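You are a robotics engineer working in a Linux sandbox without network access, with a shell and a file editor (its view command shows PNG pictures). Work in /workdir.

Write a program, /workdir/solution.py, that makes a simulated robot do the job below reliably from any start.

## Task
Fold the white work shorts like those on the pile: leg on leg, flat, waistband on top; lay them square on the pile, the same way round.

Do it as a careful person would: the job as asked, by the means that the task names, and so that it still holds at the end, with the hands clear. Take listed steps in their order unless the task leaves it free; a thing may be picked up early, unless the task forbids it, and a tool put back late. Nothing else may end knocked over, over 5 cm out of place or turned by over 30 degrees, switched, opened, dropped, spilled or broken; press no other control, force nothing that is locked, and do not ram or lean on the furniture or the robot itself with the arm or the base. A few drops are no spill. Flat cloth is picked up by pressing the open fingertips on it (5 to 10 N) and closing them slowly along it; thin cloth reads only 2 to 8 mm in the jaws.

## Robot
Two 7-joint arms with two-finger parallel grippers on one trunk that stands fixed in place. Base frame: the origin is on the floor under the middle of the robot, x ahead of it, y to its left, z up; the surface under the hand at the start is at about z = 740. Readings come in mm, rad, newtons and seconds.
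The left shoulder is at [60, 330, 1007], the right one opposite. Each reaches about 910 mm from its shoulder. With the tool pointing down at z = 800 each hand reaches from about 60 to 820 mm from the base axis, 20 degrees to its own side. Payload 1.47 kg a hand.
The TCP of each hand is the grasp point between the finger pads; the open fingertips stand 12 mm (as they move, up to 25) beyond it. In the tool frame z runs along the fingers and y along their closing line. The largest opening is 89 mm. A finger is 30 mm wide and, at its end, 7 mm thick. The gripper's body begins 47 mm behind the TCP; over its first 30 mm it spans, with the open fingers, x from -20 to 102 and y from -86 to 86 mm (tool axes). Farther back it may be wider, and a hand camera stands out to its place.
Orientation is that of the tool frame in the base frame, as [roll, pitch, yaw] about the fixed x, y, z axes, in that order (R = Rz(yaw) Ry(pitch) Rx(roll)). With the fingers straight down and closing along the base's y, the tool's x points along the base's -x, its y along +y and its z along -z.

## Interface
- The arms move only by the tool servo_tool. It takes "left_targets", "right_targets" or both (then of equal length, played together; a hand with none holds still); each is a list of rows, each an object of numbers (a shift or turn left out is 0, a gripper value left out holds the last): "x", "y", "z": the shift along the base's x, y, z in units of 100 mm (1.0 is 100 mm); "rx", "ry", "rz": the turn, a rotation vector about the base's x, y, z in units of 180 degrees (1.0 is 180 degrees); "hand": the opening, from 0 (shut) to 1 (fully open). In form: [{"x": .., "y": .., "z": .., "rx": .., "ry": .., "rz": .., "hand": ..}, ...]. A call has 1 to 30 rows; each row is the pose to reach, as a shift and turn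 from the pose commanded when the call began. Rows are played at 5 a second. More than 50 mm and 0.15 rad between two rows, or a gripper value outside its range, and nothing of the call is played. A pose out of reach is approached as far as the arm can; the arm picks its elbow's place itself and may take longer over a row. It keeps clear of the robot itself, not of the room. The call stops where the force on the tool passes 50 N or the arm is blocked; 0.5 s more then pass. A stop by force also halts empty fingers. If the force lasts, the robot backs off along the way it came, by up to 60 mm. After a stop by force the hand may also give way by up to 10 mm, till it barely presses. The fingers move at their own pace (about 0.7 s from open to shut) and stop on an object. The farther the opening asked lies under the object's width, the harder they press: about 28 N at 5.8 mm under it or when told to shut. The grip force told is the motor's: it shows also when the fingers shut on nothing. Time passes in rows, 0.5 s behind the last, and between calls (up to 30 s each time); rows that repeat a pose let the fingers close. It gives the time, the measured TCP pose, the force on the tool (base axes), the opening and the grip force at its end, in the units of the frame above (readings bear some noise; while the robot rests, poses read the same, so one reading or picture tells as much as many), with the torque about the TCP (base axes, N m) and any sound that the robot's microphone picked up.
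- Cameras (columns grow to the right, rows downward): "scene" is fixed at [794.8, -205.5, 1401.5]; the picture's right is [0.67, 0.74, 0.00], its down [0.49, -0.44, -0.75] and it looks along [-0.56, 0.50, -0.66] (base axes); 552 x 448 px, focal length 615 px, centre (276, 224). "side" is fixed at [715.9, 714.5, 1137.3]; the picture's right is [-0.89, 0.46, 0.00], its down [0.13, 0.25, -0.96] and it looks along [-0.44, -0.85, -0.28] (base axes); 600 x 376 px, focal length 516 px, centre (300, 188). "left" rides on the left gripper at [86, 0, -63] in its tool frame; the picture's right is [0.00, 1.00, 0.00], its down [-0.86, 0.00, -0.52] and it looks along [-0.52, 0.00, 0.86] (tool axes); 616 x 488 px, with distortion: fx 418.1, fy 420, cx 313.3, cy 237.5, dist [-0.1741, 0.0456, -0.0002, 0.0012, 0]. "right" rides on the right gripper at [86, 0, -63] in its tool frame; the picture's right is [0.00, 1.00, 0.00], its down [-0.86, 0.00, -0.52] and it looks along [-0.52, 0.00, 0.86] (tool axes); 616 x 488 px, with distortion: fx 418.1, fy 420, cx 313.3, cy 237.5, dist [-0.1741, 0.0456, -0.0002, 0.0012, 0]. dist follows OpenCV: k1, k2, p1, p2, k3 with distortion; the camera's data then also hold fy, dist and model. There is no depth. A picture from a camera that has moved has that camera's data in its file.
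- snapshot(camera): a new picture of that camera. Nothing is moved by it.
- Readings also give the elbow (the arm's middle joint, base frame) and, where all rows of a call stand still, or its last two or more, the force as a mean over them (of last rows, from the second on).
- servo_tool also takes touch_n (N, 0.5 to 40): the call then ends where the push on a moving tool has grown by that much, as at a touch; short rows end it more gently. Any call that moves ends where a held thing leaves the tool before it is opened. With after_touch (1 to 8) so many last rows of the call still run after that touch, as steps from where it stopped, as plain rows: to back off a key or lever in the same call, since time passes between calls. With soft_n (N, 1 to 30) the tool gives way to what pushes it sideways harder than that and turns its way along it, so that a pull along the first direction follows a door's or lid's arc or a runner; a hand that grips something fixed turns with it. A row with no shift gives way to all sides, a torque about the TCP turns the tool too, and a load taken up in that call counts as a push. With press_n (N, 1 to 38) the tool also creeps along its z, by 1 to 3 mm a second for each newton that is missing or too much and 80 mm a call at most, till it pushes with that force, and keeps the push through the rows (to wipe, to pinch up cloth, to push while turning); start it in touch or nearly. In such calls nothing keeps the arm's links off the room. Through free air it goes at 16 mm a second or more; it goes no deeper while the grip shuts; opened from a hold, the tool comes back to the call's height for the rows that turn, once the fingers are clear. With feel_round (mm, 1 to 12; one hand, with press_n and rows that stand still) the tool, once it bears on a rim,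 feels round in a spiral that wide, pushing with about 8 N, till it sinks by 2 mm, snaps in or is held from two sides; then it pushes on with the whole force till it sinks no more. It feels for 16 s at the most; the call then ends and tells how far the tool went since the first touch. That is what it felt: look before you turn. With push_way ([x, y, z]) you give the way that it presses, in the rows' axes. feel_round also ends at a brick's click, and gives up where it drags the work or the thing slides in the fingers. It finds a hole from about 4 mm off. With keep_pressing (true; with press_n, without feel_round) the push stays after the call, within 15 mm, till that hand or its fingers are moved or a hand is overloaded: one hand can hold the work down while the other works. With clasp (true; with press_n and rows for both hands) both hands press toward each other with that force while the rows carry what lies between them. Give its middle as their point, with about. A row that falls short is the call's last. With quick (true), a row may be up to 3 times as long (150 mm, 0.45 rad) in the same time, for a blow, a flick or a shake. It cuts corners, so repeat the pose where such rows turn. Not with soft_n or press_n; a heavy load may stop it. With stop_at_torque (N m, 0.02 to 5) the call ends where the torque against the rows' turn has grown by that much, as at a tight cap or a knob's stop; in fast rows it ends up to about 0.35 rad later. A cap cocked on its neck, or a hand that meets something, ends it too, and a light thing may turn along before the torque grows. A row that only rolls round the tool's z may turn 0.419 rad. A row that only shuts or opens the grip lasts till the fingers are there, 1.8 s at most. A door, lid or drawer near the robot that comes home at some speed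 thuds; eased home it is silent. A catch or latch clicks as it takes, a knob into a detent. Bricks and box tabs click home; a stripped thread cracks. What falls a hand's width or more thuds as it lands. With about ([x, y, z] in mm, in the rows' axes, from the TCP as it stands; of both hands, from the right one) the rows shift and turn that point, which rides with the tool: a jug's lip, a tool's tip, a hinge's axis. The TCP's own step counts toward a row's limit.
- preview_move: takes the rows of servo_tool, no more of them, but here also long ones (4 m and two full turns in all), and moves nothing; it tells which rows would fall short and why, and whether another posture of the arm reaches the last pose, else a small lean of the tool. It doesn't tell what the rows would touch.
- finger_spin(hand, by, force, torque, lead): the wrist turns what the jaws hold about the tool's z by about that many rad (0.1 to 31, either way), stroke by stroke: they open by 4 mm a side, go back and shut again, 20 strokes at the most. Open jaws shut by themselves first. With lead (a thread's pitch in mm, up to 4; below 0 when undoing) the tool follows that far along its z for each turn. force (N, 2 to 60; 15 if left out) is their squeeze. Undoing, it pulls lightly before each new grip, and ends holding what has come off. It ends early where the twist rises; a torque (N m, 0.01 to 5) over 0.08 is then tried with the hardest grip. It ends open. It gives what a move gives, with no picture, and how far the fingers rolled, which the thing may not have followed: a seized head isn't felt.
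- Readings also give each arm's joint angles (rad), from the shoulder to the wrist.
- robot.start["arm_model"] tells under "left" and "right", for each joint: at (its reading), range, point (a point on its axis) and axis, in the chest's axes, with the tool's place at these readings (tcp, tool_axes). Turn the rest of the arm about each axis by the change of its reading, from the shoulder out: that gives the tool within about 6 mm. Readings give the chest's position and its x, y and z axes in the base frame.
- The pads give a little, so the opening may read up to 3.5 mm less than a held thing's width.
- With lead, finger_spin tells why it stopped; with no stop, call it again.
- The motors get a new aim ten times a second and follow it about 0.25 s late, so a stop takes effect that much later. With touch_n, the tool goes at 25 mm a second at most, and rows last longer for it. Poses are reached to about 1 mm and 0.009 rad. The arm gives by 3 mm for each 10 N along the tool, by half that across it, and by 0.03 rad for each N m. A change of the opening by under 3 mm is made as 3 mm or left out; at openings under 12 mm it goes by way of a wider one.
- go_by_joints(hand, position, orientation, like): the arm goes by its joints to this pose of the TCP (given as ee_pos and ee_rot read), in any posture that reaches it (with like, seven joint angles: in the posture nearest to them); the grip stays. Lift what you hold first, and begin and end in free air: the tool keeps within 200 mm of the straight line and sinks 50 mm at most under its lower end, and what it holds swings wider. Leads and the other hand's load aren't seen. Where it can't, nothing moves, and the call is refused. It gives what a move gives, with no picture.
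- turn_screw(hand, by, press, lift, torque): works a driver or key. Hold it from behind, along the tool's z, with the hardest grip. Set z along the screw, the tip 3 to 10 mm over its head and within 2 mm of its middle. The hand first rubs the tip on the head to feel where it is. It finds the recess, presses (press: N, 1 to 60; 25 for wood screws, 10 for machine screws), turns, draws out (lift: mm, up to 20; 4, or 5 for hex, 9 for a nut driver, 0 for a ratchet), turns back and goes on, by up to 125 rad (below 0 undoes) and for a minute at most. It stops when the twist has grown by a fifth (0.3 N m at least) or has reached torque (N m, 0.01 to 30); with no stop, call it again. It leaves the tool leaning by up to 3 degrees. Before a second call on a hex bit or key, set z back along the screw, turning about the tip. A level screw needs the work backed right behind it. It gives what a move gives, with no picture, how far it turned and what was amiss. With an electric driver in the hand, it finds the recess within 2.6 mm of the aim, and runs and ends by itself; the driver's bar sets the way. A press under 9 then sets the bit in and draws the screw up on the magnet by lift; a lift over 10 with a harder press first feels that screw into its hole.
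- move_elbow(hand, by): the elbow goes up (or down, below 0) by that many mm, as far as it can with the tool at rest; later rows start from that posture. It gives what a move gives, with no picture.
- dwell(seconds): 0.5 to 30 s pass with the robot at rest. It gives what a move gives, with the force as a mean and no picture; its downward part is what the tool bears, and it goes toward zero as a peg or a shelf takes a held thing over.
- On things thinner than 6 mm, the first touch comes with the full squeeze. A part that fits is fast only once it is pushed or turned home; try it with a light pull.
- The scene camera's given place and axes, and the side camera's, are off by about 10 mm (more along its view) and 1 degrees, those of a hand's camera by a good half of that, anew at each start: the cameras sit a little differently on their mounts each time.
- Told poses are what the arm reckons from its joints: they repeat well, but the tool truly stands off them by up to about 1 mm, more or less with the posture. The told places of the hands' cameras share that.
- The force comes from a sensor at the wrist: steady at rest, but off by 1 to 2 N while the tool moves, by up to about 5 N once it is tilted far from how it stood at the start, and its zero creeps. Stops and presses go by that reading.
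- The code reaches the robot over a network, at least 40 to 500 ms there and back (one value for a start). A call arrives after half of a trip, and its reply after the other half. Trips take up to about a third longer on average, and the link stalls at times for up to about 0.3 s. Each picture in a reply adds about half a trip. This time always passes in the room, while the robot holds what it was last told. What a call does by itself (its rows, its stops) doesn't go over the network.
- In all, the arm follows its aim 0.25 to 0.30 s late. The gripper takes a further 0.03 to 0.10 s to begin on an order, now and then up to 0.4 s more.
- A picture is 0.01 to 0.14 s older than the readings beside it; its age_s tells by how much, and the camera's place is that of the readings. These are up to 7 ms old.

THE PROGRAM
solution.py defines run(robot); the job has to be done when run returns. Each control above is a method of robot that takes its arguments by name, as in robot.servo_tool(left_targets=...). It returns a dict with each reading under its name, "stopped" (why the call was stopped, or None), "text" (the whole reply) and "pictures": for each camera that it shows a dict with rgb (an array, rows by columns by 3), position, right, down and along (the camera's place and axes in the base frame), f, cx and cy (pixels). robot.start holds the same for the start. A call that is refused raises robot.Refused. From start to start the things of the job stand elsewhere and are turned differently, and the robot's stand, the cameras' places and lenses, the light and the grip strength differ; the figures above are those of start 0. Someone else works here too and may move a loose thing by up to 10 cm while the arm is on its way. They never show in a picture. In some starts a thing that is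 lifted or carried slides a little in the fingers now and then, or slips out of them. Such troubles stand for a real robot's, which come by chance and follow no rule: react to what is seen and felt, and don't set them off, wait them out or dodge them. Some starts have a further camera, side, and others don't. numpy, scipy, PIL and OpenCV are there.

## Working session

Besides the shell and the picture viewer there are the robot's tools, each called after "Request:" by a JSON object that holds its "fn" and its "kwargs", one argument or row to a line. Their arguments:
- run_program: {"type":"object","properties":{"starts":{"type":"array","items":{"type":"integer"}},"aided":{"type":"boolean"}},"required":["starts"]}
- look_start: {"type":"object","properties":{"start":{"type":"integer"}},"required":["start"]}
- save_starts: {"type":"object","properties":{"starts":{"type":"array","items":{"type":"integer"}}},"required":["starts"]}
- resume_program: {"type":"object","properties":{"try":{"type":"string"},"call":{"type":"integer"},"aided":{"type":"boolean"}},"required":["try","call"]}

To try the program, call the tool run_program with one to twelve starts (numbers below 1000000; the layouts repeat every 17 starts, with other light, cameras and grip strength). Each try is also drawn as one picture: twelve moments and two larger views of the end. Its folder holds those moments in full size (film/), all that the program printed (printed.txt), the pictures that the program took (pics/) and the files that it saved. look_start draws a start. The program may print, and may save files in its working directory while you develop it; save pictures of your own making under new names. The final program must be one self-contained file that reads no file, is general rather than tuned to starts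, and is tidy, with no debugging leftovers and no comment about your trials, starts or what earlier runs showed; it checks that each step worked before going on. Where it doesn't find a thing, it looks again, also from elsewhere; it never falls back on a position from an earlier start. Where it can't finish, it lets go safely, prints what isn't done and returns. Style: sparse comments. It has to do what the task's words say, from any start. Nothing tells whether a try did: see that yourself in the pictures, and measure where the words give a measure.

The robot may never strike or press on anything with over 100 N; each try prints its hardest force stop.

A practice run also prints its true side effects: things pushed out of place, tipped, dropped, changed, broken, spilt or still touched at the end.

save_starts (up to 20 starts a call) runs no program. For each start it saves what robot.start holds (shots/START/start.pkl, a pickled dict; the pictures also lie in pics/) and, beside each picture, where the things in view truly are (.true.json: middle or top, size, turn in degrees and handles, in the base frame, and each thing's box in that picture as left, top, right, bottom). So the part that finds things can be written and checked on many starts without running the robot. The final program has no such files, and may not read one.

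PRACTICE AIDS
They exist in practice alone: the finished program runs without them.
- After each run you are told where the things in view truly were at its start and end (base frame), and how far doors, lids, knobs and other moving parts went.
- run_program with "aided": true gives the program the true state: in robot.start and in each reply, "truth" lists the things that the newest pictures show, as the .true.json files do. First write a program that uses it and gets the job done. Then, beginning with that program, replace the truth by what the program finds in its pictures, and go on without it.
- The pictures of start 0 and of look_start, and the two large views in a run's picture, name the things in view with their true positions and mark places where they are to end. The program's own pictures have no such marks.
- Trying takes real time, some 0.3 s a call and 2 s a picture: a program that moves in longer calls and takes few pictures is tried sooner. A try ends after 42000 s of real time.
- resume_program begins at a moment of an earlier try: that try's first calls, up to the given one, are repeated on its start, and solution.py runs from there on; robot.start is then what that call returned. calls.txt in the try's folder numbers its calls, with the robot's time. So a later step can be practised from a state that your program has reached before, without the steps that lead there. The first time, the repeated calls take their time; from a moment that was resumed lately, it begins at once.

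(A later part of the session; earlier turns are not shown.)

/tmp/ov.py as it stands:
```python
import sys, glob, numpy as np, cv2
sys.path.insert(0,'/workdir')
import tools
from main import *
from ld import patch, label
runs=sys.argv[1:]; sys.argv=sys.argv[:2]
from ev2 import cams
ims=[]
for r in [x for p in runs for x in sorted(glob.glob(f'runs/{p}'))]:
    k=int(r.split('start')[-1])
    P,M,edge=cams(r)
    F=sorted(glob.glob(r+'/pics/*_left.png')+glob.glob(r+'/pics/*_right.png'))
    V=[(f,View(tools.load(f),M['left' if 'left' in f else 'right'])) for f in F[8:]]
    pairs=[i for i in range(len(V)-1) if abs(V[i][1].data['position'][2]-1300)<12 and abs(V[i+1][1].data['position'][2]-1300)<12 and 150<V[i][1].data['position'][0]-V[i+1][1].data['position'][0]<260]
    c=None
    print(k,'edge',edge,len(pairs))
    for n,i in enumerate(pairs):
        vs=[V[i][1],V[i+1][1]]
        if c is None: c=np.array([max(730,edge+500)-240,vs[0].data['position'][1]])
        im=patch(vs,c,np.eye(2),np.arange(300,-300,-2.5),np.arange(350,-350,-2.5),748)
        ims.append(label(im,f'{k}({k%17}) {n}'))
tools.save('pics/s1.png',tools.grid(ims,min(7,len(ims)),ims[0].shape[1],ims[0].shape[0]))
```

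View /workdir/pics/s1.png

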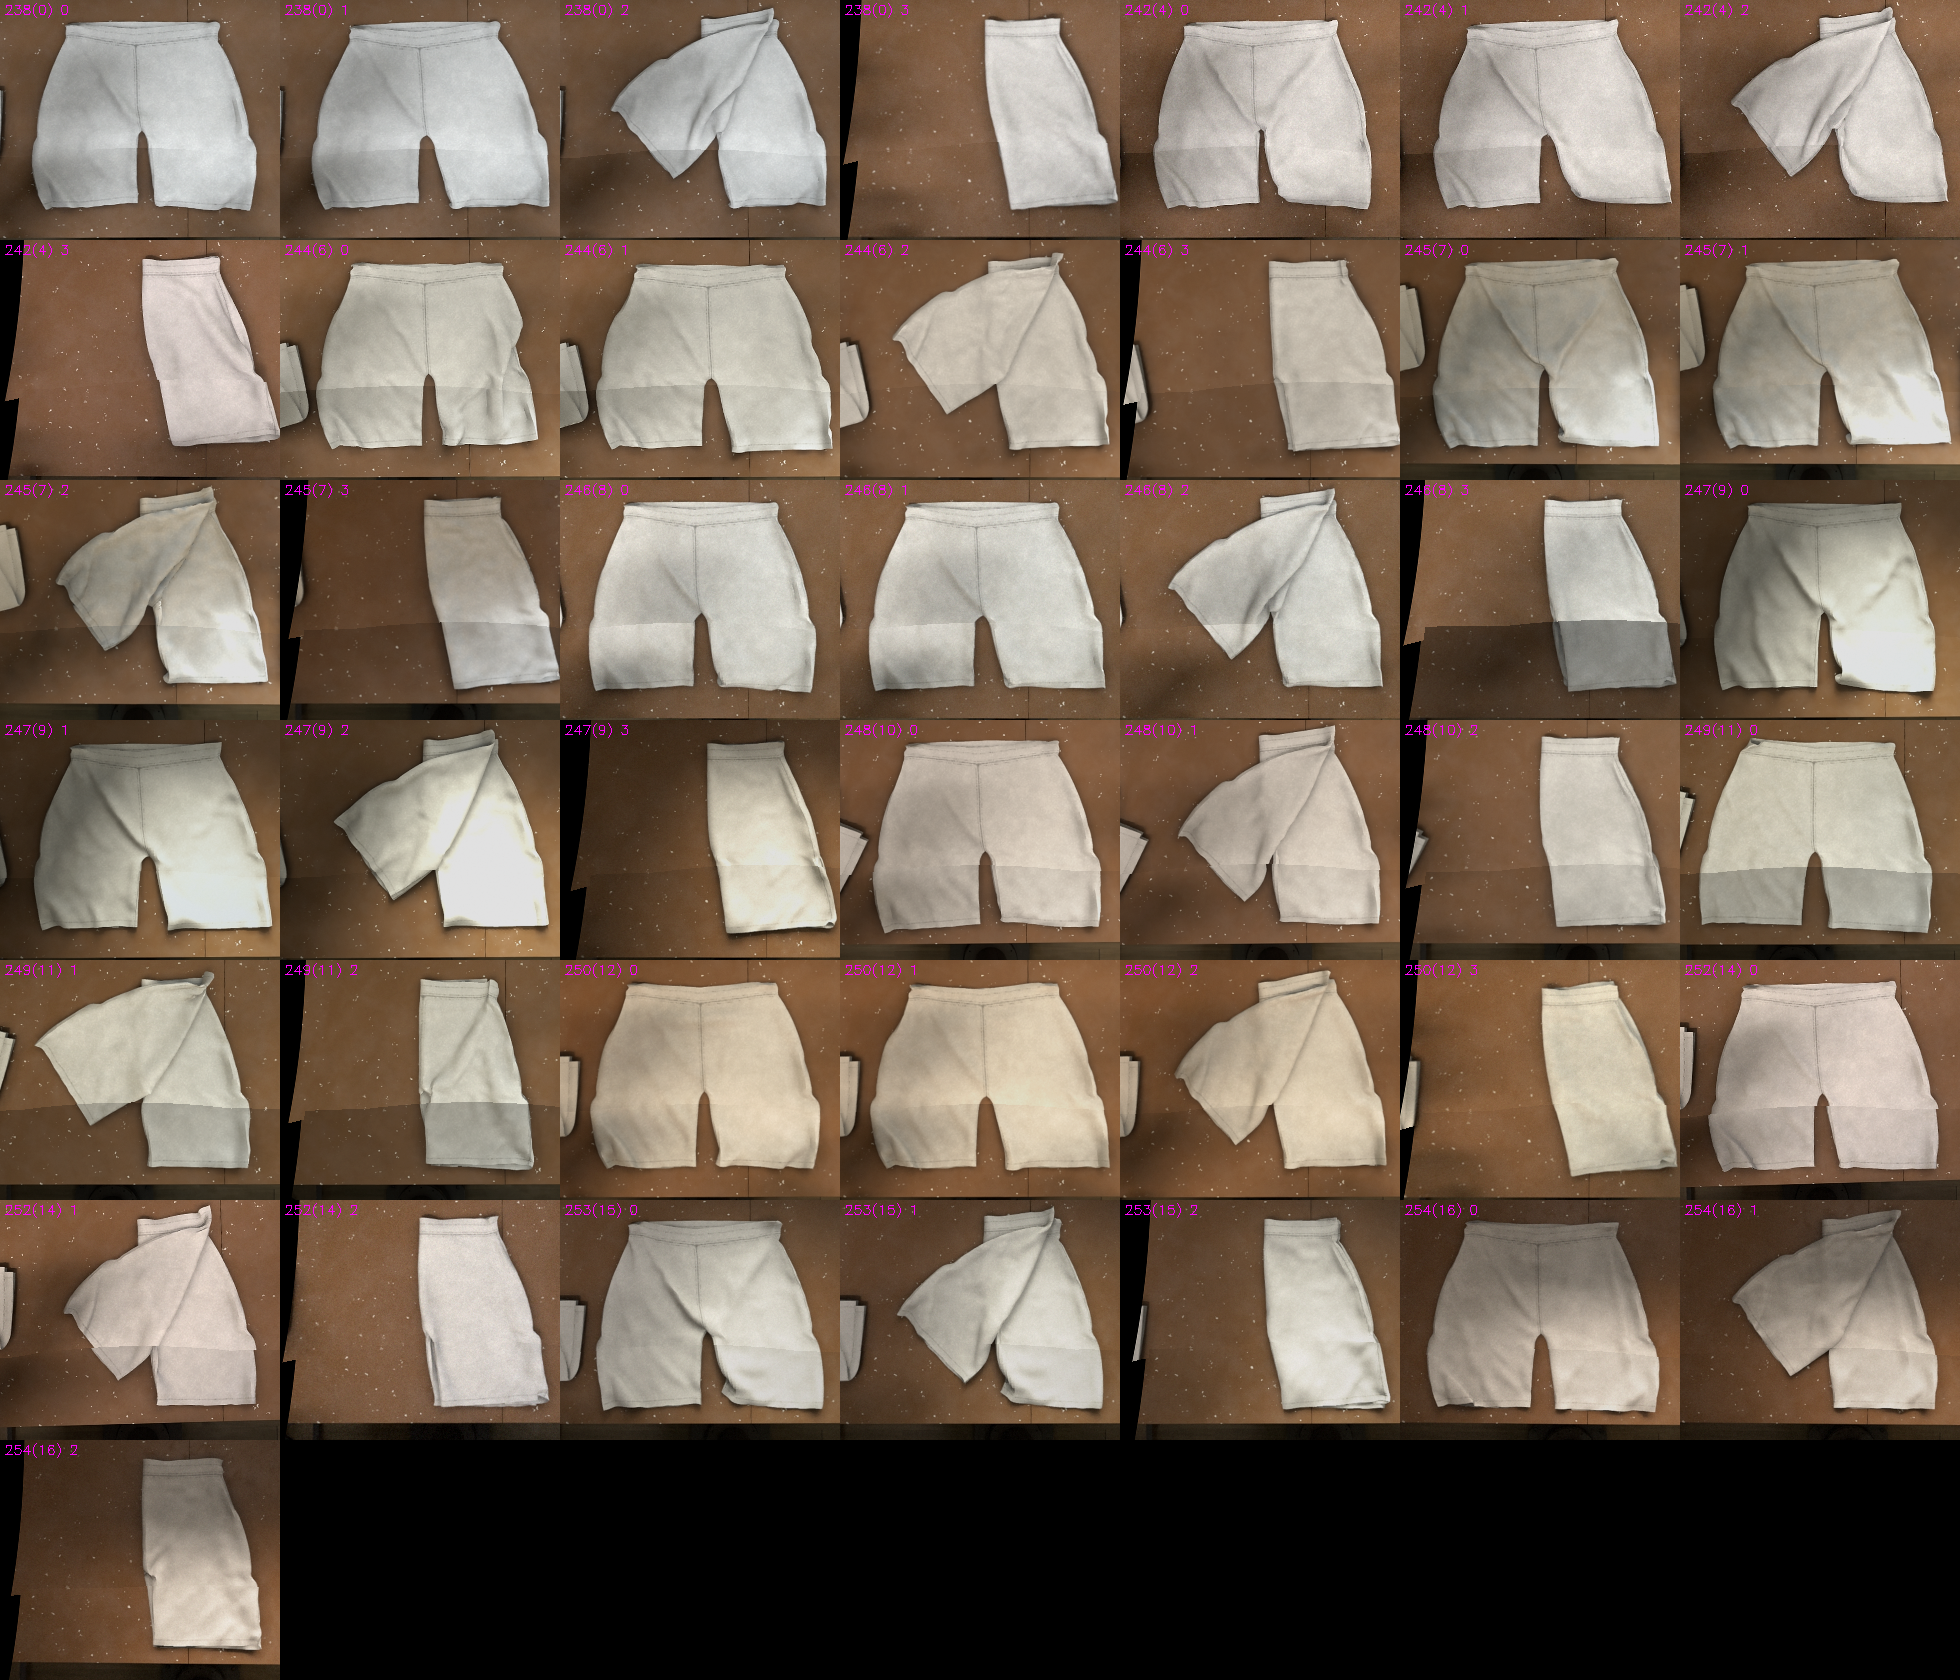

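Request:
{"fn": "run_program", "kwargs": {
  "starts": [256,257,258,260,266,268,273,274,275,277,285,288]
}}

```text
start 256: the program ran to its end; ended at 289 s after 164 calls; force stops 0; side effects: none; picture: runs/046_start256/film.png
truly, at the start (base frame, mm): white work shorts middle [505.0, 107.0, 773.0], its own corners (two of the hem, then the upper outer ends) [[456.0, 110.0, 741.0], [478.0, -6.0, 741.0], [588.0, -5.0, 745.0], [593.0, 146.0, 743.0]], the middle of its top edge [537.0, 34.0, 741.0], 19% lying open
truly, at the end (base frame, mm): white work shorts middle [493.0, 538.0, 782.0], its own corners (two of the hem, then the upper outer ends) [[583.0, 409.0, 773.0], [608.0, 419.0, 776.0], [650.0, 558.0, 779.0], [639.0, 547.0, 798.0]], the middle of its top edge [587.0, 718.0, 788.0], 31% lying open; press roller middle [370.0, -470.0, 772.0], turned -90.0 degrees; guide rod middle [430.0, -470.0, 772.0], turned -90.0 degrees; ribbed paste roller middle [300.0, -470.0, 772.0], turned -90.0 degrees; roller rest middle [395.0, -470.0, 758.0], turned -90.0 degrees; roll spindle middle [490.0, -477.0, 772.0], turned -90.0 degrees; folded white work shorts middle [515.0, 529.0, 764.0], turned -73.0 degrees; folded white work shorts middle [504.0, 532.0, 748.0], turned -75.0 degrees

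start 257: the program ran to its end; ended at 307 s after 156 calls; force stops 0; side effects: none; picture: runs/046_start257/film.png
truly, at the start (base frame, mm): white work shorts middle [531.0, 196.0, 773.0], its own corners (two of the hem, then the upper outer ends) [[482.0, 198.0, 741.0], [507.0, 83.0, 741.0], [617.0, 87.0, 745.0], [618.0, 238.0, 743.0]], the middle of its top edge [564.0, 123.0, 741.0], 19% lying open; folded white work shorts middle [509.0, 604.0, 764.0], turned -110.0 degrees; folded white work shorts middle [514.0, 617.0, 748.0], turned -113.0 degrees
truly, at the end (base frame, mm): white work shorts middle [521.0, 622.0, 782.0], its own corners (two of the hem, then the upper outer ends) [[495.0, 490.0, 773.0], [535.0, 449.0, 779.0], [638.0, 521.0, 784.0], [627.0, 523.0, 790.0]], the middle of its top edge [702.0, 689.0, 788.0], 31% lying open; ribbed paste roller middle [350.0, -420.0, 772.0], turned -90.0 degrees; press roller middle [420.0, -420.0, 772.0], turned -90.0 degrees; guide rod middle [480.0, -420.0, 772.0], turned -90.0 degrees; roller rest middle [445.0, -420.0, 758.0], turned -90.0 degrees; roll spindle middle [540.0, -427.0, 772.0], turned -90.0 degrees

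start 258: the program ran to its end; ended at 281 s after 151 calls; force stops 0; side effects: none; picture: runs/046_start258/film.png
truly, at the start (base frame, mm): white work shorts middle [542.0, -174.0, 773.0], its own corners (two of the hem, then the upper outer ends) [[498.0, -155.0, 741.0], [480.0, -271.0, 741.0], [585.0, -306.0, 745.0], [639.0, -165.0, 743.0]], the middle of its top edge [549.0, -253.0, 741.0], 19% lying open; folded white work shorts middle [575.0, 303.0, 764.0], turned -99.0 degrees; folded white work shorts middle [571.0, 311.0, 748.0], turned -102.0 degrees; press roller middle [420.0, -670.0, 772.0], turned -90.0 degrees; guide rod middle [480.0, -670.0, 772.0], turned -90.0 degrees; ribbed paste roller middle [350.0, -670.0, 772.0], turned -90.0 degrees; roller rest middle [445.0, -670.0, 758.0], turned -90.0 degrees
truly, at the end (base frame, mm): white work shorts middle [564.0, 322.0, 781.0], its own corners (two of the hem, then the upper outer ends) [[594.0, 158.0, 774.0], [629.0, 147.0, 768.0], [710.0, 255.0, 780.0], [701.0, 262.0, 789.0]], the middle of its top edge [720.0, 441.0, 785.0], 32% lying open; ribbed paste roller middle [350.0, -670.0, 772.0], turned -90.0 degrees; press roller middle [420.0, -670.0, 772.0], turned -90.0 degrees; folded white work shorts middle [575.0, 303.0, 764.0], turned -99.0 degrees

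start 260: the program ran to its end; ended at 259 s after 145 calls; force stops 0; side effects: none; picture: runs/046_start260/film.png
truly, at the start (base frame, mm): white work shorts middle [510.0, 4.0, 773.0], its own corners (two of the hem, then the upper outer ends) [[464.0, 20.0, 741.0], [453.0, -97.0, 741.0], [559.0, -126.0, 745.0], [606.0, 17.0, 743.0]], the middle of its top edge [520.0, -75.0, 741.0], 19% lying open; folded white work shorts middle [464.0, 398.0, 764.0], turned -92.0 degrees; folded white work shorts middle [456.0, 399.0, 748.0], turned -94.0 degrees
truly, at the end (base frame, mm): white work shorts middle [447.0, 415.0, 783.0], its own corners (two of the hem, then the upper outer ends) [[482.0, 256.0, 774.0], [529.0, 264.0, 768.0], [598.0, 399.0, 785.0], [592.0, 373.0, 788.0]], the middle of its top edge [590.0, 556.0, 781.0], 31% lying open; ribbed paste roller middle [350.0, -570.0, 772.0], turned -90.0 degrees; folded white work shorts middle [464.0, 398.0, 764.0], turned -92.0 degrees; press roller middle [420.0, -570.0, 772.0], turned -90.0 degrees; guide rod middle [480.0, -570.0, 772.0], turned -90.0 degrees; folded white work shorts middle [456.0, 399.0, 748.0], turned -94.0 degrees; roller rest middle [445.0, -570.0, 758.0], turned -90.0 degrees; roll spindle middle [540.0, -577.0, 772.0], turned -90.0 degrees

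start 266: the program ran to its end; ended at 243 s after 136 calls; force stops 0; side effects: none; picture: runs/046_start266/film.png
truly, at the start (base frame, mm): white work shorts middle [568.0, -192.0, 773.0], its own corners (two of the hem, then the upper outer ends) [[520.0, -183.0, 741.0], [528.0, -300.0, 741.0], [637.0, -312.0, 745.0], [660.0, -163.0, 743.0]], the middle of its top edge [591.0, -268.0, 741.0], 19% lying open; folded white work shorts middle [637.0, 323.0, 764.0], turned -99.0 degrees
truly, at the end (base frame, mm): white work shorts middle [632.0, 347.0, 782.0], its own corners (two of the hem, then the upper outer ends) [[662.0, 191.0, 774.0], [672.0, 178.0, 780.0], [779.0, 294.0, 774.0], [753.0, 279.0, 790.0]], the middle of its top edge [794.0, 449.0, 796.0], 30% lying open

start 268: the program ran to its end; ended at 489 s after 261 calls; force stops 0; side effects: none; picture: runs/046_start268/film.png
truly, at the start (base frame, mm): white work shorts middle [589.0, -6.0, 773.0], its own corners (two of the hem, then the upper outer ends) [[540.0, -3.0, 741.0], [562.0, -118.0, 741.0], [672.0, -117.0, 745.0], [677.0, 34.0, 743.0]], the middle of its top edge [621.0, -79.0, 741.0], 19% lying open; folded white work shorts middle [614.0, 336.0, 764.0], turned -95.0 degrees; folded white work shorts middle [606.0, 342.0, 748.0], turned -98.0 degrees
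truly, at the end (base frame, mm): white work shorts middle [607.0, 354.0, 783.0], its own corners (two of the hem, then the upper outer ends) [[655.0, 193.0, 776.0], [659.0, 206.0, 775.0], [748.0, 299.0, 795.0], [741.0, 291.0, 775.0]], the middle of its top edge [763.0, 462.0, 789.0], 30% lying open; ribbed paste roller middle [450.0, -570.0, 772.0], turned -90.0 degrees; press roller middle [520.0, -570.0, 772.0], turned -90.0 degrees; roller rest middle [545.0, -570.0, 758.0], turned -90.0 degrees; guide rod middle [580.0, -570.0, 772.0], turned -90.0 degrees

start 273: the program ran to its end; ended at 318 s after 181 calls; force stops 0; side effects: none; picture: runs/046_start273/film.png
truly, at the start (base frame, mm): white work shorts middle [505.0, 107.0, 773.0], its own corners (two of the hem, then the upper outer ends) [[456.0, 110.0, 741.0], [478.0, -6.0, 741.0], [588.0, -5.0, 745.0], [593.0, 146.0, 743.0]], the middle of its top edge [537.0, 34.0, 741.0], 19% lying open
truly, at the end (base frame, mm): white work shorts middle [490.0, 537.0, 783.0], its own corners (two of the hem, then the upper outer ends) [[581.0, 418.0, 774.0], [606.0, 410.0, 777.0], [644.0, 561.0, 781.0], [643.0, 546.0, 796.0]], the middle of its top edge [586.0, 715.0, 778.0], 31% lying open; press roller middle [370.0, -470.0, 772.0], turned -90.0 degrees; guide rod middle [430.0, -470.0, 772.0], turned -90.0 degrees; ribbed paste roller middle [300.0, -470.0, 772.0], turned -90.0 degrees; roller rest middle [395.0, -470.0, 758.0], turned -90.0 degrees; roll spindle middle [490.0, -477.0, 772.0], turned -90.0 degrees; folded white work shorts middle [514.0, 531.0, 764.0], turned -73.0 degrees; folded white work shorts middle [502.0, 533.0, 748.0], turned -75.0 degrees

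start 274: the program ran to its end; ended at 334 s after 173 calls; force stops 0; side effects: none; picture: runs/046_start274/film.png
truly, at the start (base frame, mm): white work shorts middle [531.0, 196.0, 773.0], its own corners (two of the hem, then the upper outer ends) [[482.0, 198.0, 741.0], [507.0, 83.0, 741.0], [617.0, 87.0, 745.0], [618.0, 238.0, 743.0]], the middle of its top edge [564.0, 123.0, 741.0], 19% lying open; folded white work shorts middle [509.0, 604.0, 764.0], turned -110.0 degrees; folded white work shorts middle [514.0, 617.0, 748.0], turned -113.0 degrees
truly, at the end (base frame, mm): white work shorts middle [506.0, 628.0, 783.0], its own corners (two of the hem, then the upper outer ends) [[481.0, 492.0, 774.0], [514.0, 463.0, 773.0], [638.0, 557.0, 787.0], [617.0, 526.0, 784.0]], the middle of its top edge [690.0, 696.0, 794.0], 30% lying open; ribbed paste roller middle [350.0, -420.0, 772.0], turned -90.0 degrees; press roller middle [420.0, -420.0, 772.0], turned -90.0 degrees; guide rod middle [480.0, -420.0, 772.0], turned -90.0 degrees; roller rest middle [445.0, -420.0, 758.0], turned -90.0 degrees; roll spindle middle [540.0, -427.0, 772.0], turned -90.0 degrees

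start 275: the program ran to its end; ended at 304 s after 158 calls; force stops 0; side effects: none; picture: runs/046_start275/film.png
truly, at the start (base frame, mm): white work shorts middle [542.0, -174.0, 773.0], its own corners (two of the hem, then the upper outer ends) [[498.0, -155.0, 741.0], [480.0, -271.0, 741.0], [585.0, -306.0, 745.0], [639.0, -165.0, 743.0]], the middle of its top edge [549.0, -253.0, 741.0], 19% lying open; folded white work shorts middle [575.0, 302.0, 764.0], turned -99.0 degrees; folded white work shorts middle [571.0, 311.0, 748.0], turned -102.0 degrees; guide rod middle [480.0, -670.0, 772.0], turned -90.0 degrees; press roller middle [420.0, -670.0, 772.0], turned -90.0 degrees
truly, at the end (base frame, mm): white work shorts middle [564.0, 321.0, 783.0], its own corners (two of the hem, then the upper outer ends) [[595.0, 166.0, 778.0], [645.0, 161.0, 777.0], [700.0, 263.0, 780.0], [697.0, 256.0, 791.0]], the middle of its top edge [719.0, 433.0, 781.0], 31% lying open; ribbed paste roller middle [350.0, -670.0, 772.0], turned -90.0 degrees; press roller middle [420.0, -670.0, 772.0], turned -90.0 degrees; folded white work shorts middle [575.0, 302.0, 764.0], turned -99.0 degrees

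start 277: the program ran to its end; ended at 265 s after 144 calls; force stops 0; side effects: none; picture: runs/046_start277/film.png
truly, at the start (base frame, mm): white work shorts middle [510.0, 4.0, 773.0], its own corners (two of the hem, then the upper outer ends) [[464.0, 20.0, 741.0], [453.0, -97.0, 741.0], [559.0, -126.0, 745.0], [606.0, 17.0, 743.0]], the middle of its top edge [520.0, -75.0, 741.0], 19% lying open; folded white work shorts middle [464.0, 398.0, 764.0], turned -92.0 degrees; folded white work shorts middle [456.0, 399.0, 748.0], turned -94.0 degrees
truly, at the end (base frame, mm): white work shorts middle [455.0, 411.0, 782.0], its own corners (two of the hem, then the upper outer ends) [[503.0, 264.0, 774.0], [529.0, 263.0, 791.0], [603.0, 382.0, 778.0], [592.0, 361.0, 788.0]], the middle of its top edge [594.0, 546.0, 795.0], 31% lying open; folded white work shorts middle [464.0, 398.0, 764.0], turned -92.0 degrees; ribbed paste roller middle [350.0, -570.0, 772.0], turned -90.0 degrees; press roller middle [420.0, -570.0, 772.0], turned -90.0 degrees; guide rod middle [480.0, -570.0, 772.0], turned -90.0 degrees; folded white work shorts middle [456.0, 399.0, 748.0], turned -94.0 degrees; roller rest middle [445.0, -570.0, 758.0], turned -90.0 degrees; roll spindle middle [540.0, -577.0, 772.0], turned -90.0 degrees

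start 285: the program ran to its end; ended at 288 s after 160 calls; force stops 0; side effects: none; picture: runs/046_start285/film.png
truly, at the start (base frame, mm): white work shorts middle [589.0, -6.0, 773.0], its own corners (two of the hem, then the upper outer ends) [[540.0, -3.0, 741.0], [562.0, -118.0, 741.0], [672.0, -117.0, 745.0], [677.0, 34.0, 743.0]], the middle of its top edge [621.0, -79.0, 741.0], 19% lying open
truly, at the end (base frame, mm): white work shorts middle [602.0, 354.0, 782.0], its own corners (two of the hem, then the upper outer ends) [[638.0, 190.0, 774.0], [677.0, 186.0, 773.0], [753.0, 330.0, 786.0], [743.0, 310.0, 792.0]], the middle of its top edge [756.0, 477.0, 775.0], 32% lying open; ribbed paste roller middle [450.0, -570.0, 772.0], turned -90.0 degrees; press roller middle [520.0, -570.0, 772.0], turned -90.0 degrees; roller rest middle [545.0, -570.0, 758.0], turned -90.0 degrees; guide rod middle [580.0, -570.0, 772.0], turned -90.0 degrees

start 288: the program ran to its end; ended at 308 s after 160 calls; force stops 0; side effects: none; picture: runs/046_start288/film.png
truly, at the start (base frame, mm): white work shorts middle [616.0, 178.0, 773.0], its own corners (two of the hem, then the upper outer ends) [[572.0, 200.0, 741.0], [548.0, 85.0, 741.0], [651.0, 44.0, 745.0], [712.0, 182.0, 743.0]], the middle of its top edge [617.0, 99.0, 741.0], 19% lying open; folded white work shorts middle [535.0, 704.0, 764.0], turned -73.0 degrees; folded white work shorts middle [525.0, 712.0, 748.0], turned -75.0 degrees; press roller middle [470.0, -320.0, 772.0], turned -90.0 degrees; ribbed paste roller middle [400.0, -320.0, 772.0], turned -90.0 degrees; guide rod middle [530.0, -320.0, 772.0], turned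 -90.0 degrees
truly, at the end (base frame, mm): white work shorts middle [520.0, 708.0, 782.0], its own corners (two of the hem, then the upper outer ends) [[610.0, 585.0, 773.0], [655.0, 574.0, 765.0], [676.0, 721.0, 778.0], [660.0, 714.0, 789.0]], the middle of its top edge [604.0, 882.0, 780.0], 32% lying open; ribbed paste roller middle [400.0, -320.0, 772.0], turned -90.0 degrees; press roller middle [470.0, -320.0, 772.0], turned -90.0 degrees; guide rod middle [530.0, -320.0, 772.0], turned -90.0 degrees; paster frame middle [525.0, -570.0, 791.0], turned -90.0 degrees; roller rest middle [495.0, -320.0, 758.0], turned -90.0 degrees; roll spindle middle [590.0, -327.0, 772.0], turned -90.0 degrees
```

```bash
cd /workdir; cmp solution.py main_045.py && echo same; for d in runs/046_*; do echo "$d: $(cat $d/printed.txt)"; done; python3 ev2.py 046 "{256:(515,529,17),273:(514,531,17)}"; cp pics/s1.png pics/r046_a.png; python3 ev3.py 046; cp pics/s1.png pics/r046_b.png; python3 /tmp/half.py 046; cp pics/s1.png pics/r046_c.png; python3 /tmp/ov.py '046_*'; cp pics/s1.png pics/r046_d.png
```

```text
same
runs/046_start256: 
runs/046_start257: 
runs/046_start258: 
runs/046_start260: 
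runs/046_start266: 
runs/046_start268: 
runs/046_start273: 
runs/046_start274: 
runs/046_start275: 
runs/046_start277: 
runs/046_start285: 
runs/046_start288: 
256 1 over true box far,left,near,right [-3, 2, 8, -5] 
257 2 over true box far,left,near,right [23, 4, -9, -11] 
258 3 over true box far,left,near,right [0, 1, 0, -9] 
260 5 over true box far,left,near,right [-2, 3, 10, -7] 
266 11 over true box far,left,near,right [7, 1, -7, -17] 
268 13 over true box far,left,near,right [0, -4, -6, -5] 
273 1 over true box far,left,near,right [-8, -3, 9, -7] 
274 2 over true box far,left,near,right [8, -5, -1, -13] 
275 3 over true box far,left,near,right [-3, -5, 2, -8] 
277 5 over true box far,left,near,right [-1, -3, -7, -4] 
285 13 over true box far,left,near,right [2, -2, 0, -2] 
288 16 over true box far,left,near,right [-1, -7, 3, 3] 
256 1 look -2 fit 0.96 true start - found [ 52.1 159.3] -3.3 deg over [0, 1, 4, -4] size [282. 314.]
257 2 look -2 fit 0.95 true start - found [-2.6 66. ] -1.8 deg over [2, -1, -3, -13] size [277. 303.]
258 3 look -1 fit 0.99 true start - found [2.4 0.2] 0.4 deg over [1, 1, 0, -8] size [279. 310.]
260 5 look -1 fit 0.99 true start - found [3.5 2. ] -0.6 deg over [0, 2, 7, -9] size [285. 311.]
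266 11 look -1 fit 0.99 true start - found [-0.3 -1.7] 0.5 deg over [5, -1, -6, -15] size [277. 302.]
268 13 look -1 fit 0.99 true start - found [2.2 2. ] 1.1 deg over [1, -5, -7, -6] size [272. 306.]
273 1 look -2 fit 0.99 true start - found [ 50.6 159.6] -2.2 deg over [-2, -3, 7, -5] size [283. 309.]
274 2 look -2 fit 0.99 true start - found [-2.1 71.8] -3.0 deg over [-2, -4, 2, -10] size [279. 303.]
275 3 look -1 fit 1.00 true start - found [1.3 1.4] -0.2 deg over [-3, -5, 2, -9] size [277. 304.]
277 5 look -1 fit 0.97 true start - found [2.2 1.1] -0.1 deg over [0, -3, -7, -4] size [271. 310.]
285 13 look -1 fit 0.99 true start - found [1.1 3.1] 0.8 deg over [2, 2, 1, -5] size [281. 314.]
288 16 look -2 fit 0.95 true start - found [103.1 314.1] -2.9 deg over [5, -3, -2, 2] size [282. 316.]
256 edge 192.0 3
257 edge 248.0 3
258 edge 246.0 4
260 edge 246.0 4
266 edge 298.0 3
268 edge 346.0 8
273 edge 194.0 4
274 edge 244.0 4
275 edge 246.0 4
277 edge 246.0 4
285 edge 346.0 4
288 edge 300.0 3
```

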